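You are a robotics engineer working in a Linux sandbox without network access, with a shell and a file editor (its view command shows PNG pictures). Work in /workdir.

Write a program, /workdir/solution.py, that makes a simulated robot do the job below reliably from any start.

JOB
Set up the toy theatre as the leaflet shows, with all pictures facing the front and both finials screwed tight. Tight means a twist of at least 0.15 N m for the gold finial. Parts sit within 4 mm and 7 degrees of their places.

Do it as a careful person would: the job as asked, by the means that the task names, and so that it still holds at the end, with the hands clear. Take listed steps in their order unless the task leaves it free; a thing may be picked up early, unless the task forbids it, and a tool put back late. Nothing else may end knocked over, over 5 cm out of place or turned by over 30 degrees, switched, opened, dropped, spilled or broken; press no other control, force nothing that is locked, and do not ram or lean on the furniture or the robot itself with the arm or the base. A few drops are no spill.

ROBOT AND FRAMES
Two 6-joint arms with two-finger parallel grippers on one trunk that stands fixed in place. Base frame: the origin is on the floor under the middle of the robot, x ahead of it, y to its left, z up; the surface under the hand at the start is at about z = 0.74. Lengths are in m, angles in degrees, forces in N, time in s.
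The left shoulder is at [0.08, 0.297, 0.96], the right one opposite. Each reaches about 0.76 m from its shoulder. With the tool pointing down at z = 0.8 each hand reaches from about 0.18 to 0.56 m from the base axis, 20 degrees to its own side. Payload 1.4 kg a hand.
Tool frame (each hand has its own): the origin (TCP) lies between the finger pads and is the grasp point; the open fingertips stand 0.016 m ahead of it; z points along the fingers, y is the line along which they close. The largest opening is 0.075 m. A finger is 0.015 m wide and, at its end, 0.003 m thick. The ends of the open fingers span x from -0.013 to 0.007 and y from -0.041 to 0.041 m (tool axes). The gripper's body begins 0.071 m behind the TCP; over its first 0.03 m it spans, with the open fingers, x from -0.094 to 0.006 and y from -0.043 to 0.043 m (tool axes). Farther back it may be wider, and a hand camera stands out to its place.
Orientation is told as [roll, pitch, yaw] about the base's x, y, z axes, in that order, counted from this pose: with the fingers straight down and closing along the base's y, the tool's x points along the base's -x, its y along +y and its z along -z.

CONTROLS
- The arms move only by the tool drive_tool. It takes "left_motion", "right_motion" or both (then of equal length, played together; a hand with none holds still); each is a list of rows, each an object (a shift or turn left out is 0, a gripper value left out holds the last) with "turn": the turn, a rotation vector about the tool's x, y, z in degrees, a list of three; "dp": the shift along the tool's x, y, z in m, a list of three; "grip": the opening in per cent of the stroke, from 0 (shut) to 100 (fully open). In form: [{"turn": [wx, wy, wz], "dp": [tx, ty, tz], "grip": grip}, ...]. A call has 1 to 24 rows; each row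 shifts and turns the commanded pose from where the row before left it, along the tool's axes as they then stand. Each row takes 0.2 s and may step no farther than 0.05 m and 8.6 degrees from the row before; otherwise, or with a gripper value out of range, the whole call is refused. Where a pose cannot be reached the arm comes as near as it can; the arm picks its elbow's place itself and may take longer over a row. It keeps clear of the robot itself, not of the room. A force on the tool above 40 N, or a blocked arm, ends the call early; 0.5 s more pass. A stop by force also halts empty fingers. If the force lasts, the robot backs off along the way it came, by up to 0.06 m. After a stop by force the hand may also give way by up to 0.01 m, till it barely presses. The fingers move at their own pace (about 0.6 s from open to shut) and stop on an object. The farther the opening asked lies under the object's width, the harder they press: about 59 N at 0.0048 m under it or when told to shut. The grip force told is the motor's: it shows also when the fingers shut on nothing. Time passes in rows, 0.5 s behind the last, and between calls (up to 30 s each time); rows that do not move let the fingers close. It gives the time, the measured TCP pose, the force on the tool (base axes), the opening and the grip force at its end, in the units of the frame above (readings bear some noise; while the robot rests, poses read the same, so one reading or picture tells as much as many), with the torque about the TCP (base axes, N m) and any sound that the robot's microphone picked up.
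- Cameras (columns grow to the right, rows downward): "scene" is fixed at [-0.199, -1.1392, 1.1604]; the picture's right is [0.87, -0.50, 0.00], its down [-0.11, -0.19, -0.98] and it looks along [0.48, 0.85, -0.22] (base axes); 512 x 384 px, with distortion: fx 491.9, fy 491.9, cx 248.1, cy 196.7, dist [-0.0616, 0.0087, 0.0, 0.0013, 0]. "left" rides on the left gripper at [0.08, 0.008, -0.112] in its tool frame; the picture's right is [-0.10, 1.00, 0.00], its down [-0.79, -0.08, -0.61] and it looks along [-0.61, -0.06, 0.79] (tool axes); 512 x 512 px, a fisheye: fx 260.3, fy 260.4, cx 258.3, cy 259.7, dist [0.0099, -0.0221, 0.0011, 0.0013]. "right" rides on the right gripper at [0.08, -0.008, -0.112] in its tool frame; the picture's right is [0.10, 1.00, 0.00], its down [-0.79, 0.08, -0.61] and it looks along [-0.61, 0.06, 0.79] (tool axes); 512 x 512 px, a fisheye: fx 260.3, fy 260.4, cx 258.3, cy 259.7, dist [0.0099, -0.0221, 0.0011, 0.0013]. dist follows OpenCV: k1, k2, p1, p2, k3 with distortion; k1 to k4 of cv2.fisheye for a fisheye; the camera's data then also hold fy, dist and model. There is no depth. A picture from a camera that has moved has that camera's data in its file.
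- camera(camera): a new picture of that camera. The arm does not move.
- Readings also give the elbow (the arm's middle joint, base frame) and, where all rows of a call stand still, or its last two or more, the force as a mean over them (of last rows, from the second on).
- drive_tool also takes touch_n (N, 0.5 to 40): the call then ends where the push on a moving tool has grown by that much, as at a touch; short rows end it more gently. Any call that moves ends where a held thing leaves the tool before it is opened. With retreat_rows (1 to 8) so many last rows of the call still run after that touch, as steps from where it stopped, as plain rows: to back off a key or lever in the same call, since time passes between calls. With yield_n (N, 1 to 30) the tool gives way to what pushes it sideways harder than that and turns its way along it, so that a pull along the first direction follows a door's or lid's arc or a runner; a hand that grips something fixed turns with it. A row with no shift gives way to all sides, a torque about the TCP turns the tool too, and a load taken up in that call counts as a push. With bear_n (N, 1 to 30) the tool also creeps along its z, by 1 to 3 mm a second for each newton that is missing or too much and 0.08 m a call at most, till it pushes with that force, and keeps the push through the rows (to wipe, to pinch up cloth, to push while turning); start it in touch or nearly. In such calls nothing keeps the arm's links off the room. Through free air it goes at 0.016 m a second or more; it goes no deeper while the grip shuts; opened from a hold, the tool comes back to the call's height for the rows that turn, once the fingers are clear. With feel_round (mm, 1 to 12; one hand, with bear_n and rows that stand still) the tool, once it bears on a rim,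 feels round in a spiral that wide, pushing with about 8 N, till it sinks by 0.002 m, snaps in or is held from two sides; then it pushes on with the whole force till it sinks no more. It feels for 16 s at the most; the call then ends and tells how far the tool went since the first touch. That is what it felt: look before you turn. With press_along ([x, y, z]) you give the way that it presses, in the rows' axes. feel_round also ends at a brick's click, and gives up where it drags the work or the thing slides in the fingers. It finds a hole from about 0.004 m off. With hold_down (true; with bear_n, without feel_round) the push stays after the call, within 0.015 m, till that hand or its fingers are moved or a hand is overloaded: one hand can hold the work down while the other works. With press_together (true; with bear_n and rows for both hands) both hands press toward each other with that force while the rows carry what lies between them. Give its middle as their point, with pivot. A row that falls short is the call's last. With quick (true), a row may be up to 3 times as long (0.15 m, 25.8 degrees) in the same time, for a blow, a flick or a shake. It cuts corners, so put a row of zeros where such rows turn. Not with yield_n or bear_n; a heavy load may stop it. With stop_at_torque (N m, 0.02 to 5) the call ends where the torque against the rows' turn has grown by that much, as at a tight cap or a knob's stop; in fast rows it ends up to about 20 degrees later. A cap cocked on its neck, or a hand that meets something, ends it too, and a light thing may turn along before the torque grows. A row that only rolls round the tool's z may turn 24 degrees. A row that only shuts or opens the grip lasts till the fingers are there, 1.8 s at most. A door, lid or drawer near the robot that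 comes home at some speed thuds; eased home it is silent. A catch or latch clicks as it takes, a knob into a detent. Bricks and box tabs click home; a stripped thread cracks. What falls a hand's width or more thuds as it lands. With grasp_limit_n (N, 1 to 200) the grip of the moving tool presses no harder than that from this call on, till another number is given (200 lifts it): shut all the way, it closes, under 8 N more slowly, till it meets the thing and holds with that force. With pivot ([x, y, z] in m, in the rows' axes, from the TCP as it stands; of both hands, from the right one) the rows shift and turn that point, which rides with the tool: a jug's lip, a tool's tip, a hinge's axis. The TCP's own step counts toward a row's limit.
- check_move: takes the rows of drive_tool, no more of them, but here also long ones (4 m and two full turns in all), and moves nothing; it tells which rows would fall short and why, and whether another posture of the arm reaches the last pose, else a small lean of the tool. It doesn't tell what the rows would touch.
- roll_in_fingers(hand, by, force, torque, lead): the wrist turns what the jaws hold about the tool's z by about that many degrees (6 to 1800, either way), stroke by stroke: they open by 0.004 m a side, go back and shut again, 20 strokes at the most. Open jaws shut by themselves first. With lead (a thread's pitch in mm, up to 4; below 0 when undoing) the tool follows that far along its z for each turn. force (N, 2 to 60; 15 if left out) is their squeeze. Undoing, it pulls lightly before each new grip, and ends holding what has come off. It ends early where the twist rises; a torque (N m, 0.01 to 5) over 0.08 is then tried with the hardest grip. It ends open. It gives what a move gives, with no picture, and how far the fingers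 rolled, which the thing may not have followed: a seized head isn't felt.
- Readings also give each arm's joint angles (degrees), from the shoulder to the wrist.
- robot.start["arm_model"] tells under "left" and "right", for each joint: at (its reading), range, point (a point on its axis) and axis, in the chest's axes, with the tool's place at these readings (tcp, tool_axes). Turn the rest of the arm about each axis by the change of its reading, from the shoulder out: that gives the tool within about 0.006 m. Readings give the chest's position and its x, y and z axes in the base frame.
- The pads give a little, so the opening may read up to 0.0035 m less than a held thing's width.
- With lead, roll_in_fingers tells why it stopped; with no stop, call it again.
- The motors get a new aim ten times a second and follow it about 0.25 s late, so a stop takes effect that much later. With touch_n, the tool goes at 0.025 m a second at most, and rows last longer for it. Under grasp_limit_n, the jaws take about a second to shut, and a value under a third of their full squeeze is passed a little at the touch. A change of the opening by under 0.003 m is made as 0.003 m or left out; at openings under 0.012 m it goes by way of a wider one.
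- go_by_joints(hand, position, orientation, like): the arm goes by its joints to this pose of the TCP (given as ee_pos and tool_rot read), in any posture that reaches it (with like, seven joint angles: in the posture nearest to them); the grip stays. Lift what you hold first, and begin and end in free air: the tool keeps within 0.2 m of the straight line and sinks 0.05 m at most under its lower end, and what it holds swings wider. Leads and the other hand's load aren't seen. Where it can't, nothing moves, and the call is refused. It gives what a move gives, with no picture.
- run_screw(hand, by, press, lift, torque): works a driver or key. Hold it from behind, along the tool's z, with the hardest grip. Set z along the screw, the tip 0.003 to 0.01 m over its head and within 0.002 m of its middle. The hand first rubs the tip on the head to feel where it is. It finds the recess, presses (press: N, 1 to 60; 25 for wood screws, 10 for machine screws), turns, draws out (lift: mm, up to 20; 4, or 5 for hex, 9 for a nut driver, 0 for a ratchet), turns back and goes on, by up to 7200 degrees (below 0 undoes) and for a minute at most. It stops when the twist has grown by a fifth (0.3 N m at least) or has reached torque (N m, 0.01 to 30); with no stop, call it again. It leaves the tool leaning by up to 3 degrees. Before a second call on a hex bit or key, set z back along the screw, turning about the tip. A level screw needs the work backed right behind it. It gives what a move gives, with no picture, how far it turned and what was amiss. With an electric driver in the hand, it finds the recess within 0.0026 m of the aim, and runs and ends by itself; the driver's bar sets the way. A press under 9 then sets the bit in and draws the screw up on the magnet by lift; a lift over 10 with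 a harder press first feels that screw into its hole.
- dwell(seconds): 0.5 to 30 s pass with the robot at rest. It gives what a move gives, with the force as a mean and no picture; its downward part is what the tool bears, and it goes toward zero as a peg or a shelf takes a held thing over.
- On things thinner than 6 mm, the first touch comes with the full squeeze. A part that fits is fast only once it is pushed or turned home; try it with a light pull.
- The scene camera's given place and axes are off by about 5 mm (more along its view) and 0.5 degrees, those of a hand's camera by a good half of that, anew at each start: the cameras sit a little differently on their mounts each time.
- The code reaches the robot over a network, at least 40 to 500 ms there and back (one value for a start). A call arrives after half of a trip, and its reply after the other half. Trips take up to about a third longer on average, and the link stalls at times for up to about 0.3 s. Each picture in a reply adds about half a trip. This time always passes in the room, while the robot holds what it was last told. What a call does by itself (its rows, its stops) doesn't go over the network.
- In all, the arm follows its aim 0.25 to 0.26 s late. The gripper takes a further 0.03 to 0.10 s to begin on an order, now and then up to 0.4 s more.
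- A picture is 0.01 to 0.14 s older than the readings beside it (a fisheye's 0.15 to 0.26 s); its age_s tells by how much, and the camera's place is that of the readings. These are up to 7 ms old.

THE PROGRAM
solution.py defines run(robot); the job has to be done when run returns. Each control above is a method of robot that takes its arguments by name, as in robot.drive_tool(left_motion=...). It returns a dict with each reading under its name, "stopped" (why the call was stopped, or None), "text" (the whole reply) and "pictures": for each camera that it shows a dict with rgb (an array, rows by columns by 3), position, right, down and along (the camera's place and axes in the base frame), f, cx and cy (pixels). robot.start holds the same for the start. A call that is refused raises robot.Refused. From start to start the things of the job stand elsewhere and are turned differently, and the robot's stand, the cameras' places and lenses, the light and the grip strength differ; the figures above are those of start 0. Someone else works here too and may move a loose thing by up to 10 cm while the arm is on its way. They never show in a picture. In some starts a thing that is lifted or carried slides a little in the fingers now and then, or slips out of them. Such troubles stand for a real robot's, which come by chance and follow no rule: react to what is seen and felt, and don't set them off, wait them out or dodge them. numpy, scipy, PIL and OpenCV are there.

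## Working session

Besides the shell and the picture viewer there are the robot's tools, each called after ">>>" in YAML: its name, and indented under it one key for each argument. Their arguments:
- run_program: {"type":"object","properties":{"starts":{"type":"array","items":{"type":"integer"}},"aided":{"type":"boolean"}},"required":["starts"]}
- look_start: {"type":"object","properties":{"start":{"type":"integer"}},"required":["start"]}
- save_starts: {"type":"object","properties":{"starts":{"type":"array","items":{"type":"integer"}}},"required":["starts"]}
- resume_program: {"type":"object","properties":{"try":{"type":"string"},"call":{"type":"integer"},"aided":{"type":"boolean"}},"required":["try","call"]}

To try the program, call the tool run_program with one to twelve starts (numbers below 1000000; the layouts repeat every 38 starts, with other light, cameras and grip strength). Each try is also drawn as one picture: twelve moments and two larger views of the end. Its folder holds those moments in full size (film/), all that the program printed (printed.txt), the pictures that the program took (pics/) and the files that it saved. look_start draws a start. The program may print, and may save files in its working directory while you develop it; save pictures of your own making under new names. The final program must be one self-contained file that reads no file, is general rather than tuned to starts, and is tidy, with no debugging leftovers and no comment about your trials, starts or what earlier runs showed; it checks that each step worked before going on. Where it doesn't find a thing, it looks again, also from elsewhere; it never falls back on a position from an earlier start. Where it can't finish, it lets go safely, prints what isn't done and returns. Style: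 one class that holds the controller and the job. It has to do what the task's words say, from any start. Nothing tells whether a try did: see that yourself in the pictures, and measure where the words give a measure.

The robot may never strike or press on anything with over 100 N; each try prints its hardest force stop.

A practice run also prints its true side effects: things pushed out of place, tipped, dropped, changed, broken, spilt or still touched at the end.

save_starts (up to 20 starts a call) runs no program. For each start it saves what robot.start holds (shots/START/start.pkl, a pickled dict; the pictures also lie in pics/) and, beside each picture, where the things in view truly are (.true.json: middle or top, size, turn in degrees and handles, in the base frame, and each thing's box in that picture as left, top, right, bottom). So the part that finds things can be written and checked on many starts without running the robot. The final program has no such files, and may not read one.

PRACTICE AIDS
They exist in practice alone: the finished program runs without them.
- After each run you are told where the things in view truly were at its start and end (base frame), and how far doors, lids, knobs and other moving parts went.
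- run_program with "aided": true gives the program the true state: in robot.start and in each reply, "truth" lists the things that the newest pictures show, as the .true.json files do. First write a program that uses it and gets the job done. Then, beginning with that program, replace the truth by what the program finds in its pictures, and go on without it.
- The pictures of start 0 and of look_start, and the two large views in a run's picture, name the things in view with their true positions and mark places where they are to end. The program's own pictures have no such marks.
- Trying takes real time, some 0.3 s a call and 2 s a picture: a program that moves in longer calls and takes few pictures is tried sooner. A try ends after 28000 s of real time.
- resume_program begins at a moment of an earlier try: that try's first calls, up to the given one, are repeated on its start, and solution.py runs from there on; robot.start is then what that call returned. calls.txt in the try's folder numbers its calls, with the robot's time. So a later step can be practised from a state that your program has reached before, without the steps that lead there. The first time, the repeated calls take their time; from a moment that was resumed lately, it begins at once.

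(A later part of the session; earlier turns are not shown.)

```bash
cd /workdir; wc -l dev/*.py
```

```text
  193 dev/arm.py
   98 dev/base.py
   23 dev/dbg.py
  142 dev/find.py
   71 dev/harness.py
  381 dev/job.py
  134 dev/kit.py
   50 dev/mfit.py
  109 dev/plan.py
   34 dev/quick.py
  392 dev/see.py
    9 dev/truth.py
   50 dev/vis.py
 1686 total
```

```bash
cd /workdir/dev; cat see.py kit.py
```

```text
import time
from types import SimpleNamespace as Thing

import cv2
import numpy as np
from scipy import ndimage
from scipy.sparse.csgraph import dijkstra
from scipy.spatial import cKDTree
from scipy.spatial.distance import cdist
from scipy.spatial.transform import Rotation

MM, DEG = 1e-3, np.pi / 180
X, Y, Z = np.eye(3)
TOOL_DOWN = np.diag([-1.0, 1, -1])
TABLE_HEIGHT = 0.74


# ---------------------------------------------------------------- poses

def spin(vectors):
    """The rotation matrices of rotation vectors."""
    vectors = np.asarray(vectors, float)
    if vectors.ndim == 1:
        return cv2.Rodrigues(vectors)[0]
    return Rotation.from_rotvec(vectors.reshape(-1, 3)).as_matrix().reshape(*vectors.shape, 3)


def spin_of(matrices):
    return Rotation.from_matrix(matrices.reshape(-1, 3, 3)).as_rotvec().reshape(matrices.shape[:-1])


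def pose(place=(0, 0, 0), axes=np.eye(3)):
    result = np.zeros((*np.broadcast_shapes(np.shape(place)[:-1], axes.shape[:-2]), 4, 4))
    result[..., :3, :3], result[..., :3, 3], result[..., 3, 3] = axes, place, 1
    return result


def inverse(poses):
    axes = np.swapaxes(poses[..., :3, :3], -1, -2)
    return pose(-(axes @ poses[..., :3, 3:])[..., 0], axes)


def apply(poses, points):
    shift = poses[..., :3, 3] if poses.ndim == 2 else poses[..., None, :3, 3]
    return np.asarray(points, float) @ np.swapaxes(poses[..., :3, :3], -1, -2) + shift


def nudge(poses, twists):
    """The poses shifted and turned in their own axes."""
    return poses @ pose(twists[..., :3], spin(twists[..., 3:]))


def twist_to(poses, goals):
    steps = inverse(poses) @ goals
    return np.concatenate([steps[..., :3, 3], spin_of(steps[..., :3, :3])], -1)


def turned(vectors):
    return pose(axes=spin(vectors))


def shifted(poses, shifts):
    return pose(poses[..., :3, 3] + shifts, poses[..., :3, :3])


def length(vectors):
    return np.linalg.norm(vectors, axis=-1)


def unit(vectors):
    return vectors / (length(vectors)[..., None] + 1e-12)


def spread(shift, turn):
    """A pose's uncertainty from standard deviations in mm and degrees."""
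    return np.diag(np.r_[np.ones(3) * shift * MM, np.ones(3) * turn * DEG])


# ---------------------------------------------------------------- solids

PAINTS = {  # as they look where the board is an even grey of 135
    'unknown': (128, 128, 128), 'table': (185, 160, 126), 'board': (135, 135, 135), 'wood': (197, 147, 103),
    'rack': (91, 64, 38), 'hole': (19, 10, 5), 'ply': (165, 138, 100), 'hand': (36, 33, 31), 'red': (140, 38, 39),
    'gold': (153, 120, 48), 'steel': (120, 118, 115), 'green': (56, 72, 25), 'purple': (43, 27, 59),
    'orange': (120, 61, 9), 'pine': (18, 47, 22), 'teal': (19, 67, 61), 'bark': (39, 18, 7), 'rock': (61, 56, 50),
    'wall': (107, 101, 92), 'dusk': (87, 64, 63), 'night': (35, 36, 72),
}
PAINT = {name: index for index, name in enumerate(PAINTS)}


def triangulate(outline):
    """Index triples that cover a simple polygon."""
    def turn(a, b, c):
        return (b[0] - a[0]) * (c[..., 1] - a[1]) - (b[1] - a[1]) * (c[..., 0] - a[0])
    left = list(range(len(outline)))
    if cv2.contourArea(outline.astype(np.float32), True) < 0:
        left.reverse()
    triples = []
    while len(left) > 2:
        for k in range(len(left)):
            ear = [left[k - 2], left[k - 1], left[k]]
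            a, b, c = outline[ear]
            rest = outline[[i for i in left if i not in ear]].reshape(-1, 2)
            if turn(a, b, c) > 0 and not ((turn(a, b, rest) >= 0) & (turn(b, c, rest) >= 0)
                                          & (turn(c, a, rest) >= 0)).any():
                break
        triples.append(ear)
        left.remove(ear[1])
    return triples


def loft(first, second, paint, caps=None, outline=None, exact=True):
    """A solid between two rings of points (mm); its edges are measured in pictures only if exact."""
    first, second = np.array(first, float) * MM, np.array(second, float) * MM
    count = len(first)
    fan = triangulate(outline) if outline is not None else [(0, k, k + 1) for k in range(1, count - 1)]
    after = np.roll(np.arange(count), -1)
    faces = np.concatenate([first[np.array(fan)], second[np.array(fan)],
                            np.stack([first, first[after], second[after]], 1),
                            np.stack([first, second[after], second], 1)])
    caps = caps or (paint, paint)
    paints = np.repeat([PAINT[caps[0]], PAINT[caps[1]], PAINT[paint]], [len(fan), len(fan), 2 * count])
    edges = np.concatenate([np.stack(pair, 1) for pair in
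                            ((first, first[after]), (second, second[after]), (first, second))])
    return faces, paints, edges if exact else edges[:0]


def prism(outline, axis, low, high, paint, caps=None, exact=True):
    outline = np.array(outline, float).reshape(-1, 2)
    return loft(np.insert(outline, axis, low, 1), np.insert(outline, axis, high, 1), paint, caps, outline, exact)


def box(xs, ys, zs, paint, top=None, exact=True):
    return prism([(xs[0], ys[0]), (xs[1], ys[0]), (xs[1], ys[1]), (xs[0], ys[1])], 2, *zs, paint,
                 (paint, top or paint), exact)


def ring(radius, z, middle=(0, 0), sides=16):
    angles = np.arange(sides) * 2 * np.pi / sides
    return np.c_[middle[0] + radius * np.cos(angles), middle[1] + radius * np.sin(angles), np.full(sides, z)]


def thin_out(points, pitch):
    """Indices that keep one point in each cell of a grid."""
    return np.sort(np.unique(np.round(points / pitch) @ np.pi ** np.arange(points.shape[1]), return_index=True)[1])


def shape(*solids, pitch=2.5 * MM):
    """Joins solids into a model: faces, points with directions along the edges, and points all over its skin."""
    faces, paints, edges = (np.concatenate(each) for each in zip(*solids))
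    counts = np.maximum(1, np.round(length(edges[:, 1] - edges[:, 0]) / pitch)).astype(int)
    share = np.concatenate([(np.arange(n) + 0.5) / n for n in counts] + [[]])[:, None]
    edges = np.repeat(edges, counts, 0)
    points = edges[:, 0] * (1 - share) + edges[:, 1] * share
    areas = length(np.cross(faces[:, 1] - faces[:, 0], faces[:, 2] - faces[:, 0])) / 2
    corners = np.repeat(faces, np.ceil(areas / (1.5 * MM) ** 2).astype(int) * (areas < 0.02), 0)
    mixes = np.random.default_rng(0).dirichlet((1, 1, 1), len(corners))
    skin = np.r_[faces.reshape(-1, 3), points, np.einsum('ni,nij->nj', mixes, corners)]
    middle = (skin.min(0) + skin.max(0)) / 2
    return Thing(faces=faces, paints=paints, points=points, runs=unit(edges[:, 1] - edges[:, 0]),
                 skin=skin[thin_out(skin, 2.5 * MM)], middle=middle, radius=length(skin - middle).max())


def cast(origin, rays, faces):
    """The nearest face (-1: none) and its distance along each ray."""
    corners = faces - origin
    walls = np.cross(corners, np.roll(corners, -1, 1))
    volume = np.sum(corners[:, 0] * walls[:, 1], 1)
    walls = (walls * np.sign(volume)[:, None, None]).astype(np.float32)
    nearest, depth = np.full(len(rays), -1), np.full(len(rays), 9.0)
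    for start in range(0, len(rays), 2000):
        some = rays[start:start + 2000].astype(np.float32)
        inside = (some @ walls[:, 0].T > 0) & (some @ walls[:, 1].T >= 0) & (some @ walls[:, 2].T >= 0)
        ray, face = np.divmod(np.flatnonzero(inside), len(faces))
        far = np.abs(volume[face]) / np.sum(some[ray] * walls[face].sum(1), 1)
        order = np.argsort(-far)
        nearest[start + ray[order]], depth[start + ray[order]] = face[order], far[order]
    return nearest, depth


# ---------------------------------------------------------------- frames and pictures

def frame(name, parent, place, model=None):
    """A node of the scene: its pose in its parent's axes, and what it looks like."""
    return Thing(name=name, parent=parent, pose=place, model=model)


def world(node):
    return node.pose if node.parent is None else world(node.parent) @ node.pose


def attach(node, parent):
    node.parent, node.pose = parent, inverse(world(parent)) @ world(node)


def frozen(node):
    return frame(node.name, None, world(node), node.model)


def spread_about(node, shift, turn, pivot=None):
    """A node's uncertainty along and about the axes of a pose; if none is given, upright ones in its middle."""
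    local = inverse(world(node)) @ (pose(apply(world(node), node.model.middle)) if pivot is None else pivot)
    axes = local[:3, :3]
    return np.block([[axes, np.cross(local[:3, 3], axes.T).T], [0 * axes, axes]]) @ spread(shift, turn)


def tone(rgb):
    """Two hues that shading doesn't change, and the brightness."""
    red, green, blue = np.moveaxis(np.log(np.maximum(rgb, 0) + 12.0), -1, 0)
    return np.stack([red - green, blue - green, 0.2 * (red + green + blue)], -1)


TONES = tone(np.array(list(PAINTS.values()), float))


def make_view(picture, eye, blinds=()):
    """A picture taken from the frame 'eye', with its colours balanced on the grey of the board."""
    view = Thing(eye=eye, blinds=list(blinds), rgb=cv2.GaussianBlur(picture['rgb'].astype(np.float32), (0, 0), 0.6),
                 focal=np.array([picture['f'], picture['fy']]), centre=np.array([picture['cx'], picture['cy']]),
                 lens=np.r_[picture['dist'][3::-1], 1.0])
    spots = np.mgrid[0.2:0.72:0.015, -0.5:0.5:0.015, TABLE_HEIGHT:1].reshape(3, -1).T
    pixels = project(view, spots)
    colours = sample(view.rgb, pixels[None])[0][in_picture(view, pixels, 20)]
    greys = colours[(colours.max(1) < 1.22 * colours.min(1)) & (colours.min(1) > 70)]
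    if len(greys) > 40:
        view.rgb *= 135 / np.median(greys, 0)
    return view


def to_pixels(view, points):
    """Pixels of points given in the camera's axes (fisheye)."""
    radius = np.hypot(points[..., 0], points[..., 1]) + 1e-12
    angle = np.arctan2(radius, points[..., 2])
    return points[..., :2] * (angle * np.polyval(view.lens, angle ** 2) / radius)[..., None] * view.focal + view.centre


def project(view, points):
    return to_pixels(view, apply(inverse(world(view.eye)), points))


def to_rays(view, pixels):
    """World directions of pixels."""
    flat = (pixels - view.centre) / view.focal
    radius = np.linalg.norm(flat, axis=-1, keepdims=True)
    angle = radius
    for _ in range(6):
        angle = radius / np.polyval(view.lens, np.minimum(angle, 1.4) ** 2)
    return np.concatenate([unit(flat) * np.sin(angle), np.cos(angle)], -1) @ world(view.eye)[:3, :3].T


def in_picture(view, pixels, margin=4):
    return ((pixels > margin) & (pixels < np.array(view.rgb.shape[1::-1]) - 1 - margin)).all(-1) & (
        np.linalg.norm(pixels - view.centre, axis=-1) < 1.08 * view.focal[0] - margin)


def sample(image, pixels):
    pixels = pixels.astype(np.float32)
    return cv2.remap(image, pixels[..., 0], pixels[..., 1], cv2.INTER_CUBIC, borderMode=cv2.BORDER_REPLICATE)


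def look_along(view, pixels, nodes):
    """What the model shows at these pixels: the index of the node (-1: none), the paint and the distance."""
    origin, rays = world(view.eye)[:3, 3], to_rays(view, pixels)
    owners, paints, depths = np.full(len(rays), -1), np.full(len(rays), PAINT['unknown']), np.full(len(rays), 9.0)
    for index, node in enumerate(nodes + view.blinds):
        place = world(node)
        middle = apply(place, node.model.middle) - origin
        some = np.flatnonzero(middle @ middle - np.maximum(rays @ middle, 0) ** 2 < node.model.radius ** 2)
        if len(some):
            face, depth = cast(origin, rays[some], apply(place, node.model.faces))
            nearer = depth < depths[some]
            some = some[nearer]
            owners[some], paints[some], depths[some] = index, node.model.paints[face[nearer]], depth[nearer]
    return owners, paints, depths


def outlines(view, nodes, wanted):
    """The visible points of the wanted nodes' edges at which two different paints meet."""
    found = []
    for node in wanted:
        points = apply(inverse(world(view.eye)) @ world(node), node.model.points)
        runs = node.model.runs @ (inverse(world(view.eye)) @ world(node))[:3, :3].T
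        pixels = to_pixels(view, points)
        along = to_pixels(view, points + MM * runs) - pixels
        keep = np.flatnonzero(in_picture(view, pixels) & (np.linalg.norm(along, axis=1) > 0.12))
        found.append((np.full(len(keep), [n is node for n in nodes].index(True)), node.model.points[keep],
                      pixels[keep], unit(along[keep, ::-1] * (1, -1)), np.linalg.norm(points[keep], axis=1)))
    owner, points, pixels, normals, depth = (np.concatenate(each) for each in zip(*found))
    owners, paints, depths = (each.reshape(2, -1) for each in
                              look_along(view, np.r_[pixels - 0.6 * normals, pixels + 0.6 * normals], nodes))
    own = (owners == owner) & (np.abs(depths - depth) < 0.006 + 0.03 * depth)
    hidden = (depths < depth - 0.003) & ~own
    keep = np.flatnonzero(own.any(0) & ~hidden.any(0) & (paints[0] != paints[1]))
    keep = keep[thin_out(np.c_[pixels[keep] / 2.5, paints[:, keep].T], 1)]
    return Thing(view=view, owner=owner[keep], points=points[keep], pixels=pixels[keep], normals=normals[keep],
                 paints=paints[:, keep], nodes=nodes)


def find_steps(marks, reach, most=5):
    """Searches the picture across each outline point for steps in colour like the expected one."""
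    offsets = np.arange(-reach - 2, reach + 2.1, 0.5)
    lines = marks.pixels[:, None] + offsets[:, None] * marks.normals[:, None]
    along = marks.normals[:, None, ::-1] * (1, -1)
    colours = sum(sample(marks.view.rgb, lines + side * along) for side in (-1, 0, 1)) / 3
    light = np.maximum(colours, 0) ** 1.5
    slope = light[:, 4:-2] - light[:, 2:-4]
    slope = np.linalg.norm(slope - 0.6 * slope.mean(-1, keepdims=True), axis=-1)
    before, here, after = slope[:, :-2], slope[:, 1:-1], slope[:, 2:]
    peak = (here > before) & (here >= after)
    places = offsets[4:-4] + 0.25 * peak * (after - before) / (2 * here - before - after + 1e-9)
    tones = tone(colours)
    seen = tones[:, 7:-1] - tones[:, 1:-7]
    expected = (TONES[marks.paints[1]] - TONES[marks.paints[0]])[:, None]
    size = np.linalg.norm(seen, axis=-1)
    alike = np.clip(np.sum(unit(seen) * unit(expected), -1), 0, 1) ** 2
    alike[(marks.paints == PAINT['unknown']).any(0)] = 0.5
    enough = np.clip(0.3 * np.linalg.norm(expected, axis=-1), 0.08, 0.3)
    merit = peak * alike * size ** 2 / (size ** 2 + enough ** 2) * in_picture(marks.view, lines[:, 4:-4], 1)
    best = np.argsort(-merit, 1)[:, :most]
    return np.take_along_axis(places, best, 1), np.take_along_axis(merit, best, 1)


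def offsets_of(all_marks):
    """How far across its edge each outline point now lies from where it was marked (pixels)."""
    result = []
    for marks in all_marks:
        back = inverse(world(marks.view.eye))
        poses = np.array([back @ world(node) for node in marks.nodes])[marks.owner]
        points = np.einsum('nij,nj->ni', poses[:, :3, :3], marks.points) + poses[:, :3, 3]
        result.append(np.sum((to_pixels(marks.view, points) - marks.pixels) * marks.normals, 1))
    return np.concatenate(result)


def fit(views, nodes, wanted, free, rounds=3):
    """Moves the free frames, given as (node, uncertainty), till the wanted nodes' outlines lie on the pictures' edges.

    Returns for each wanted node the number of its outline points and the share of them that was found."""
    starts = [node.pose for node, _ in free]
    ends = np.cumsum([doubt.shape[1] for _, doubt in free])

    def place(values):
        for (node, doubt), start, some in zip(free, starts, np.split(values, ends[:-1])):
            node.pose = nudge(start, doubt @ some)

    values, unity = np.zeros(ends[-1]), np.eye(ends[-1])
    chance = np.random.default_rng(0)
    covariance = unity
    for round_ in range(rounds):
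        all_marks = [outlines(view, nodes, wanted) for view in views]
        owner = np.concatenate([marks.owner for marks in all_marks])
        found = np.zeros(len(owner), bool)
        if len(owner) == 0:
            break
        slopes = []
        for step in unity:
            place(values + 0.01 * step)
            slopes.append(offsets_of(all_marks) / 0.01)
        slopes = np.array(slopes).T
        doubt = np.linalg.norm(slopes, axis=1) * 0.25 ** round_
        reach = int(np.clip(2.5 * np.percentile(doubt, 85), 3, 45))
        steps, merits = (np.concatenate(each) for each in zip(*(find_steps(marks, reach) for marks in all_marks
                                                                if len(marks.owner))))

        def settle(change, widths):
            for width in widths:
                misses = steps - (slopes @ change)[:, None]
                weights = merits * np.exp(-0.5 * (misses / width) ** 2)
                total = weights.sum(1)
                trust = total / (total + 0.1) * np.minimum(1, total + 0.3) / (2 * width) ** 2
                normal = slopes.T @ (trust[:, None] * slopes) + unity
                pull = slopes.T @ (trust * np.sum(weights * misses, 1) / (total + 1e-9))
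                change = change + np.linalg.solve(normal, pull - values - change)
            return weights.max(1).sum() - np.sum((values + change) ** 2), change, normal, misses

        tries = [(0 * values, reach / 2), (0 * values, 1.5)]
        if round_ == 0 and reach > 4:
            guesses = chance.normal(size=(1500, len(values)))
            some = chance.permutation(len(steps))[:300]
            misses = steps[some] - (guesses @ slopes[some].T)[..., None]
            worth = np.max(merits[some] * np.exp(-0.5 * (misses / (reach / 8 + 1)) ** 2), -1).sum(1)
            tries += [(guess, reach / 8 + 1) for guess in guesses[np.argsort(-worth)[:10]]]
        _, change, normal, misses = max((settle(guess, np.geomspace(width, 0.8, 12)) for guess, width in tries),
                                        key=lambda each: each[0])
        values, covariance = values + change, np.linalg.inv(normal)
        place(values)
        found = ((np.abs(misses) < 1.2) & (merits > 0.15)).any(1)
    by_view = np.split(found, np.cumsum([len(marks.owner) for marks in all_marks])[:-1])
    mine = {node.name: owner == [n is node for n in nodes].index(True) for node in wanted}
    return Thing(count={name: int(own.sum()) for name, own in mine.items()},
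                 share={name: float(found[own].sum() / max(1, own.sum())) for name, own in mine.items()},
                 by_view=[(len(some), some.sum() / max(1, len(some))) for some in by_view],
                 covariance=covariance, values=values)
from see import *


# ---------------------------------------------------------------- the kit (mm)
# Stage axes: origin in the middle of its top, x away from the audience, y to the audience's left, z up.
# The board's axes are those that the stage has where it is delivered.

SLOTS = {  # the slot in the stage (x, y, length) and the rack on the board (x, y)
    'flower bank': ((-50, 0, 84), (-137, 250)),
    'creature': ((-26, -2, 52), (-83, 250)),
    'pine tree': ((-2, -72, 20), (-27, 200)),
    'oak tree': ((-2, 58, 28), (-27, 300)),
    'tower': ((22, -42, 38), (-30, -285)),
    'mountain': ((46, 0, 110), (31, 250)),
    'night sky': ((70, 0, 140), (89, 250)),
}
POST_HOLES = {'left post': (-70, 100), 'right post': (-70, -100)}


def around(middle, half):
    return middle - half, middle + half


def stage_model():
    openings = [(x, y, 2.2, length / 2) for (x, y, length), _ in SLOTS.values()]
    openings += [(x, y, 5.1, 5.1) for x, y in POST_HOLES.values()]
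    return shape(box((-84, 84), (-114, 114), (-18, 0), 'red', 'wood'),
                 *[box(around(x, a), around(y, b), (0, 0.02), 'hole') for x, y, a, b in openings])


def board_model():
    solids = [box((-175, 125), (-380, 380), (-24, -18), 'board')]
    solids += [box((-85, 35), around(y, 4), (-18, 0), 'rack', 'wood') for y in (-374, 374)]
    for (_, _, length), (x, y) in SLOTS.values():
        solids += [box(around(x, 8), around(y, length / 2 + 8), (-18, -8), 'rack', 'wood'),
                   box(around(x, 2.4), around(y, length / 2), (-8, -7.98), 'hole')]
    for y in (-230, -320):
        solids += [box(around(75, 11), around(y, 11), (-18, -6), 'rack', 'wood'),
                   box(around(75, 5.1), around(y, 5.1), (-6, -5.98), 'hole')]
    solids += [box(around(x, 6), (-181, -162), (-18, 2), 'rack', 'wood') for x in (-95, 45)]
    return shape(*solids, pitch=4 * MM)


def table_model():
    return shape(box((-230, 600), (-800, 800), (-50, -24), 'table', exact=False))


def mirrored(*half):
    """A whole outline from the y, z pairs of its left half."""
    half = np.reshape(half, (-1, 2))
    return np.r_[half, (half[::-1] * (-1, 1))[half[::-1, 0] != 0]]


CUTOUTS = {  # painted patches as y, z pairs from the middle of the tab's lower edge
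    'flower bank': [('green', (70, 10, 69, 22, 65, 30, 56, 35, 47, 33, 40.5, 26, 35, 29.5, 26, 31, 18, 29, 13, 24.5,
                               7, 28, 0, 29, -8, 28, -14, 24.5, -19, 30, -28, 32, -36, 30, -41, 27, -46, 34, -55, 37,
                               -64, 33, -69, 23, -70, 10))],
    'creature': [('ply', (21, 17, 21.5, 34.5, 27, 37, 30, 44, 29.5, 52, 24, 57, 28, 63, 34, 64, 34, 72, 44, 73, 45.5, 79,
                          30, 87.5, 26.5, 88, 22, 99, 18.5, 88, 15, 85, 12, 77, 6, 85, -4, 88.5, -18, 89, -14.5, 75, -9, 73.5,
                          -9, 66, -14.5, 66, -17, 62, -30.5, 66, -26.5, 77, -28.5, 86, -37.5, 90, -45, 86, -47.5, 78, -37, 60,
                          -30, 55, -29.5, 44, -24, 35, -21, 17)),
                 ('bark', mirrored(37, 10, 32, 17)),
                 ('teal', (19, 17, 21, 34.5, 10.5, 34.5, 12, 17)),
                 ('teal', (25, 41, 25, 55, -17, 56, -18, 60.5, -29, 62, -33, 68, -38.5, 68, -34, 59, -25, 55, -29, 48, -28, 41,
                           -23, 35.5, -23.5, 29, -19.5, 17, -12, 17, -12, 23, -6.5, 31, -7, 34.5, -16, 35.5, -5, 40, 12, 42)),
                 ('purple', (11.5, 56, 10.5, 71, 5, 83, -5, 87, -17, 88, -13, 76, -8, 74, -7.5, 56))],
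    'pine tree': [('pine', mirrored(22.5, 28, 13, 48.3, 19.5, 48.3, 10.5, 68, 15.5, 68, 0, 107)),
                  ('bark', mirrored(15, 10, 6, 16, 6, 28))],
    'oak tree': [('orange', mirrored(0, 60, 9, 62.5, 21, 61, 30, 65.5, 34.5, 76, 33, 84, 29.5, 89, 29, 97, 24, 103.5,
                                     15, 106.5, 9, 112.5, 0, 115)),
                 ('bark', mirrored(20, 10, 9.5, 17, 7, 40, 9, 62))],
    'tower': [('rock', mirrored(27, 10, 23, 23, 14, 33)), ('wall', mirrored(14, 33, 14, 92)),
              ('red', mirrored(19, 92, 0, 127))],
    'mountain': [('purple', (90, 10, 90, 45, 72, 62, 56, 50, 30, 78, 8, 60, -18, 90, -50, 54, -69, 72, -90, 50, -90, 10))],
    'night sky': [('dusk', mirrored(92, 10, 92, 75)), ('night', mirrored(92, 75, 92, 138))],
}


def cutout_model(name):
    """Origin in the middle of the tab's lower edge; the picture faces -x."""
    half = SLOTS[name][0][2] / 2 - 0.3
    patches = [('ply', mirrored(half - 1.5, 0, half, 1.5, half, 10))] + CUTOUTS[name]
    return shape(*[prism(outline, 0, -2 - 0.01 * layer, 2 - 0.01 * layer, 'ply', (paint, 'ply'))
                   for layer, (paint, outline) in enumerate(patches)])


def post_model(side):
    """Origin under the peg; the curtain is flush with the front and points to the middle of the stage."""
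    curtain = np.array([(8, 13), (20.5, 13), (18.3, 40), (12.7, 61), (31.7, 121), (33.6, 146.5), (8, 146.5)])
    return shape(box((-8, 8), (-8, 8), (12, 146.5), 'gold'), box((-4.8, 4.8), (-4.8, 4.8), (0, 12), 'ply'),
                 loft(ring(3, 146.5, sides=8), ring(3, 165, sides=8), 'steel'),
                 prism(curtain * (-side, 1), 0, -8, -4, 'red'))


def arch_model():
    """Origin under the bar, midway between its holes; the fascia faces -x."""
    ys = np.linspace(0, 114, 13)
    hem = np.c_[ys, -11 - 5 * np.abs(np.sin(ys * np.pi / 38))]
    return shape(box((-10, 10), (-114, 114), (0, 8), 'red'),
                 prism(mirrored(*hem.ravel(), 114, 8, 62, 8, 40, 15, 20, 28, 0, 33), 0, -14, -10, 'red'),
                 prism(ring(12.5, 0, (0, 13))[:, :2], 0, -14.02, -9.98, 'unknown', exact=False),
                 *[loft(ring(3.3, -0.02, (0, y), 8), ring(3.3, 8.02, (0, y), 8), 'hole') for y in (-100, 100)])


def finial_model():
    """Origin in the middle of its foot."""
    profile = [(12, 0), (12, 12), (5.5, 15.5), (8, 20.5), (4.4, 26)]
    return shape(*[loft(ring(*low), ring(*high), 'gold') for low, high in zip(profile, profile[1:])], pitch=2 * MM)


def make_parts():
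    """The parts in the order of the leaflet.

    Each has its usual places on the board (homes) and its place on the stage. To be searched for, it has a
    shape (guide), the sides on which that can lie (ups), and the turns that it is easily mistaken by (mixups)."""
    def part(name, kind, model, homes, place, ups, guide=None, mixups=()):
        return Thing(name=name, kind=kind, model=model, homes=homes, place=place, ups=ups, guide=guide or model,
                     mixups=[np.eye(4), *mixups], parent=None, pose=None, grips=None, done=False)

    def at(*place, turn=0):
        return pose(np.array(place) * MM, spin(turn * DEG * Z))

    column = shape(box((-8, 8), (-8, 8), (12, 146.5), 'gold'))
    turns = [end @ at(0, 0, 0, turn=turn) for end in (np.eye(4), pose(158.5 * MM * Z, TOOL_DOWN)) for turn in range(0, 360, 45)]
    parts = [part(name, 'cutout', cutout_model(name), [at(*rack, -18)], at(x, y, -10), [-X, X])
             for name, ((x, y, _), rack) in SLOTS.items()]
    parts += [part(name, 'post', post_model(np.sign(y)), [at(75, -275 + 45 * np.sign(y), -18)], at(x, y, -12), [X],
                   column, turns[1:]) for name, (x, y) in POST_HOLES.items()]
    parts += [part('arch', 'arch', arch_model(), [at(-25, -172, 2, turn=-90)], at(-70, 0, 134.5),
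                   [spin(tilt * DEG * Y) @ Z for tilt in (-35, -90, 90, 150)])]
    finial = finial_model()
    parts += [part(name.replace('post', 'finial'), 'finial', finial, [], at(x, y, 142.5), [Z])
              for name, (x, y) in POST_HOLES.items()]
    return parts
```

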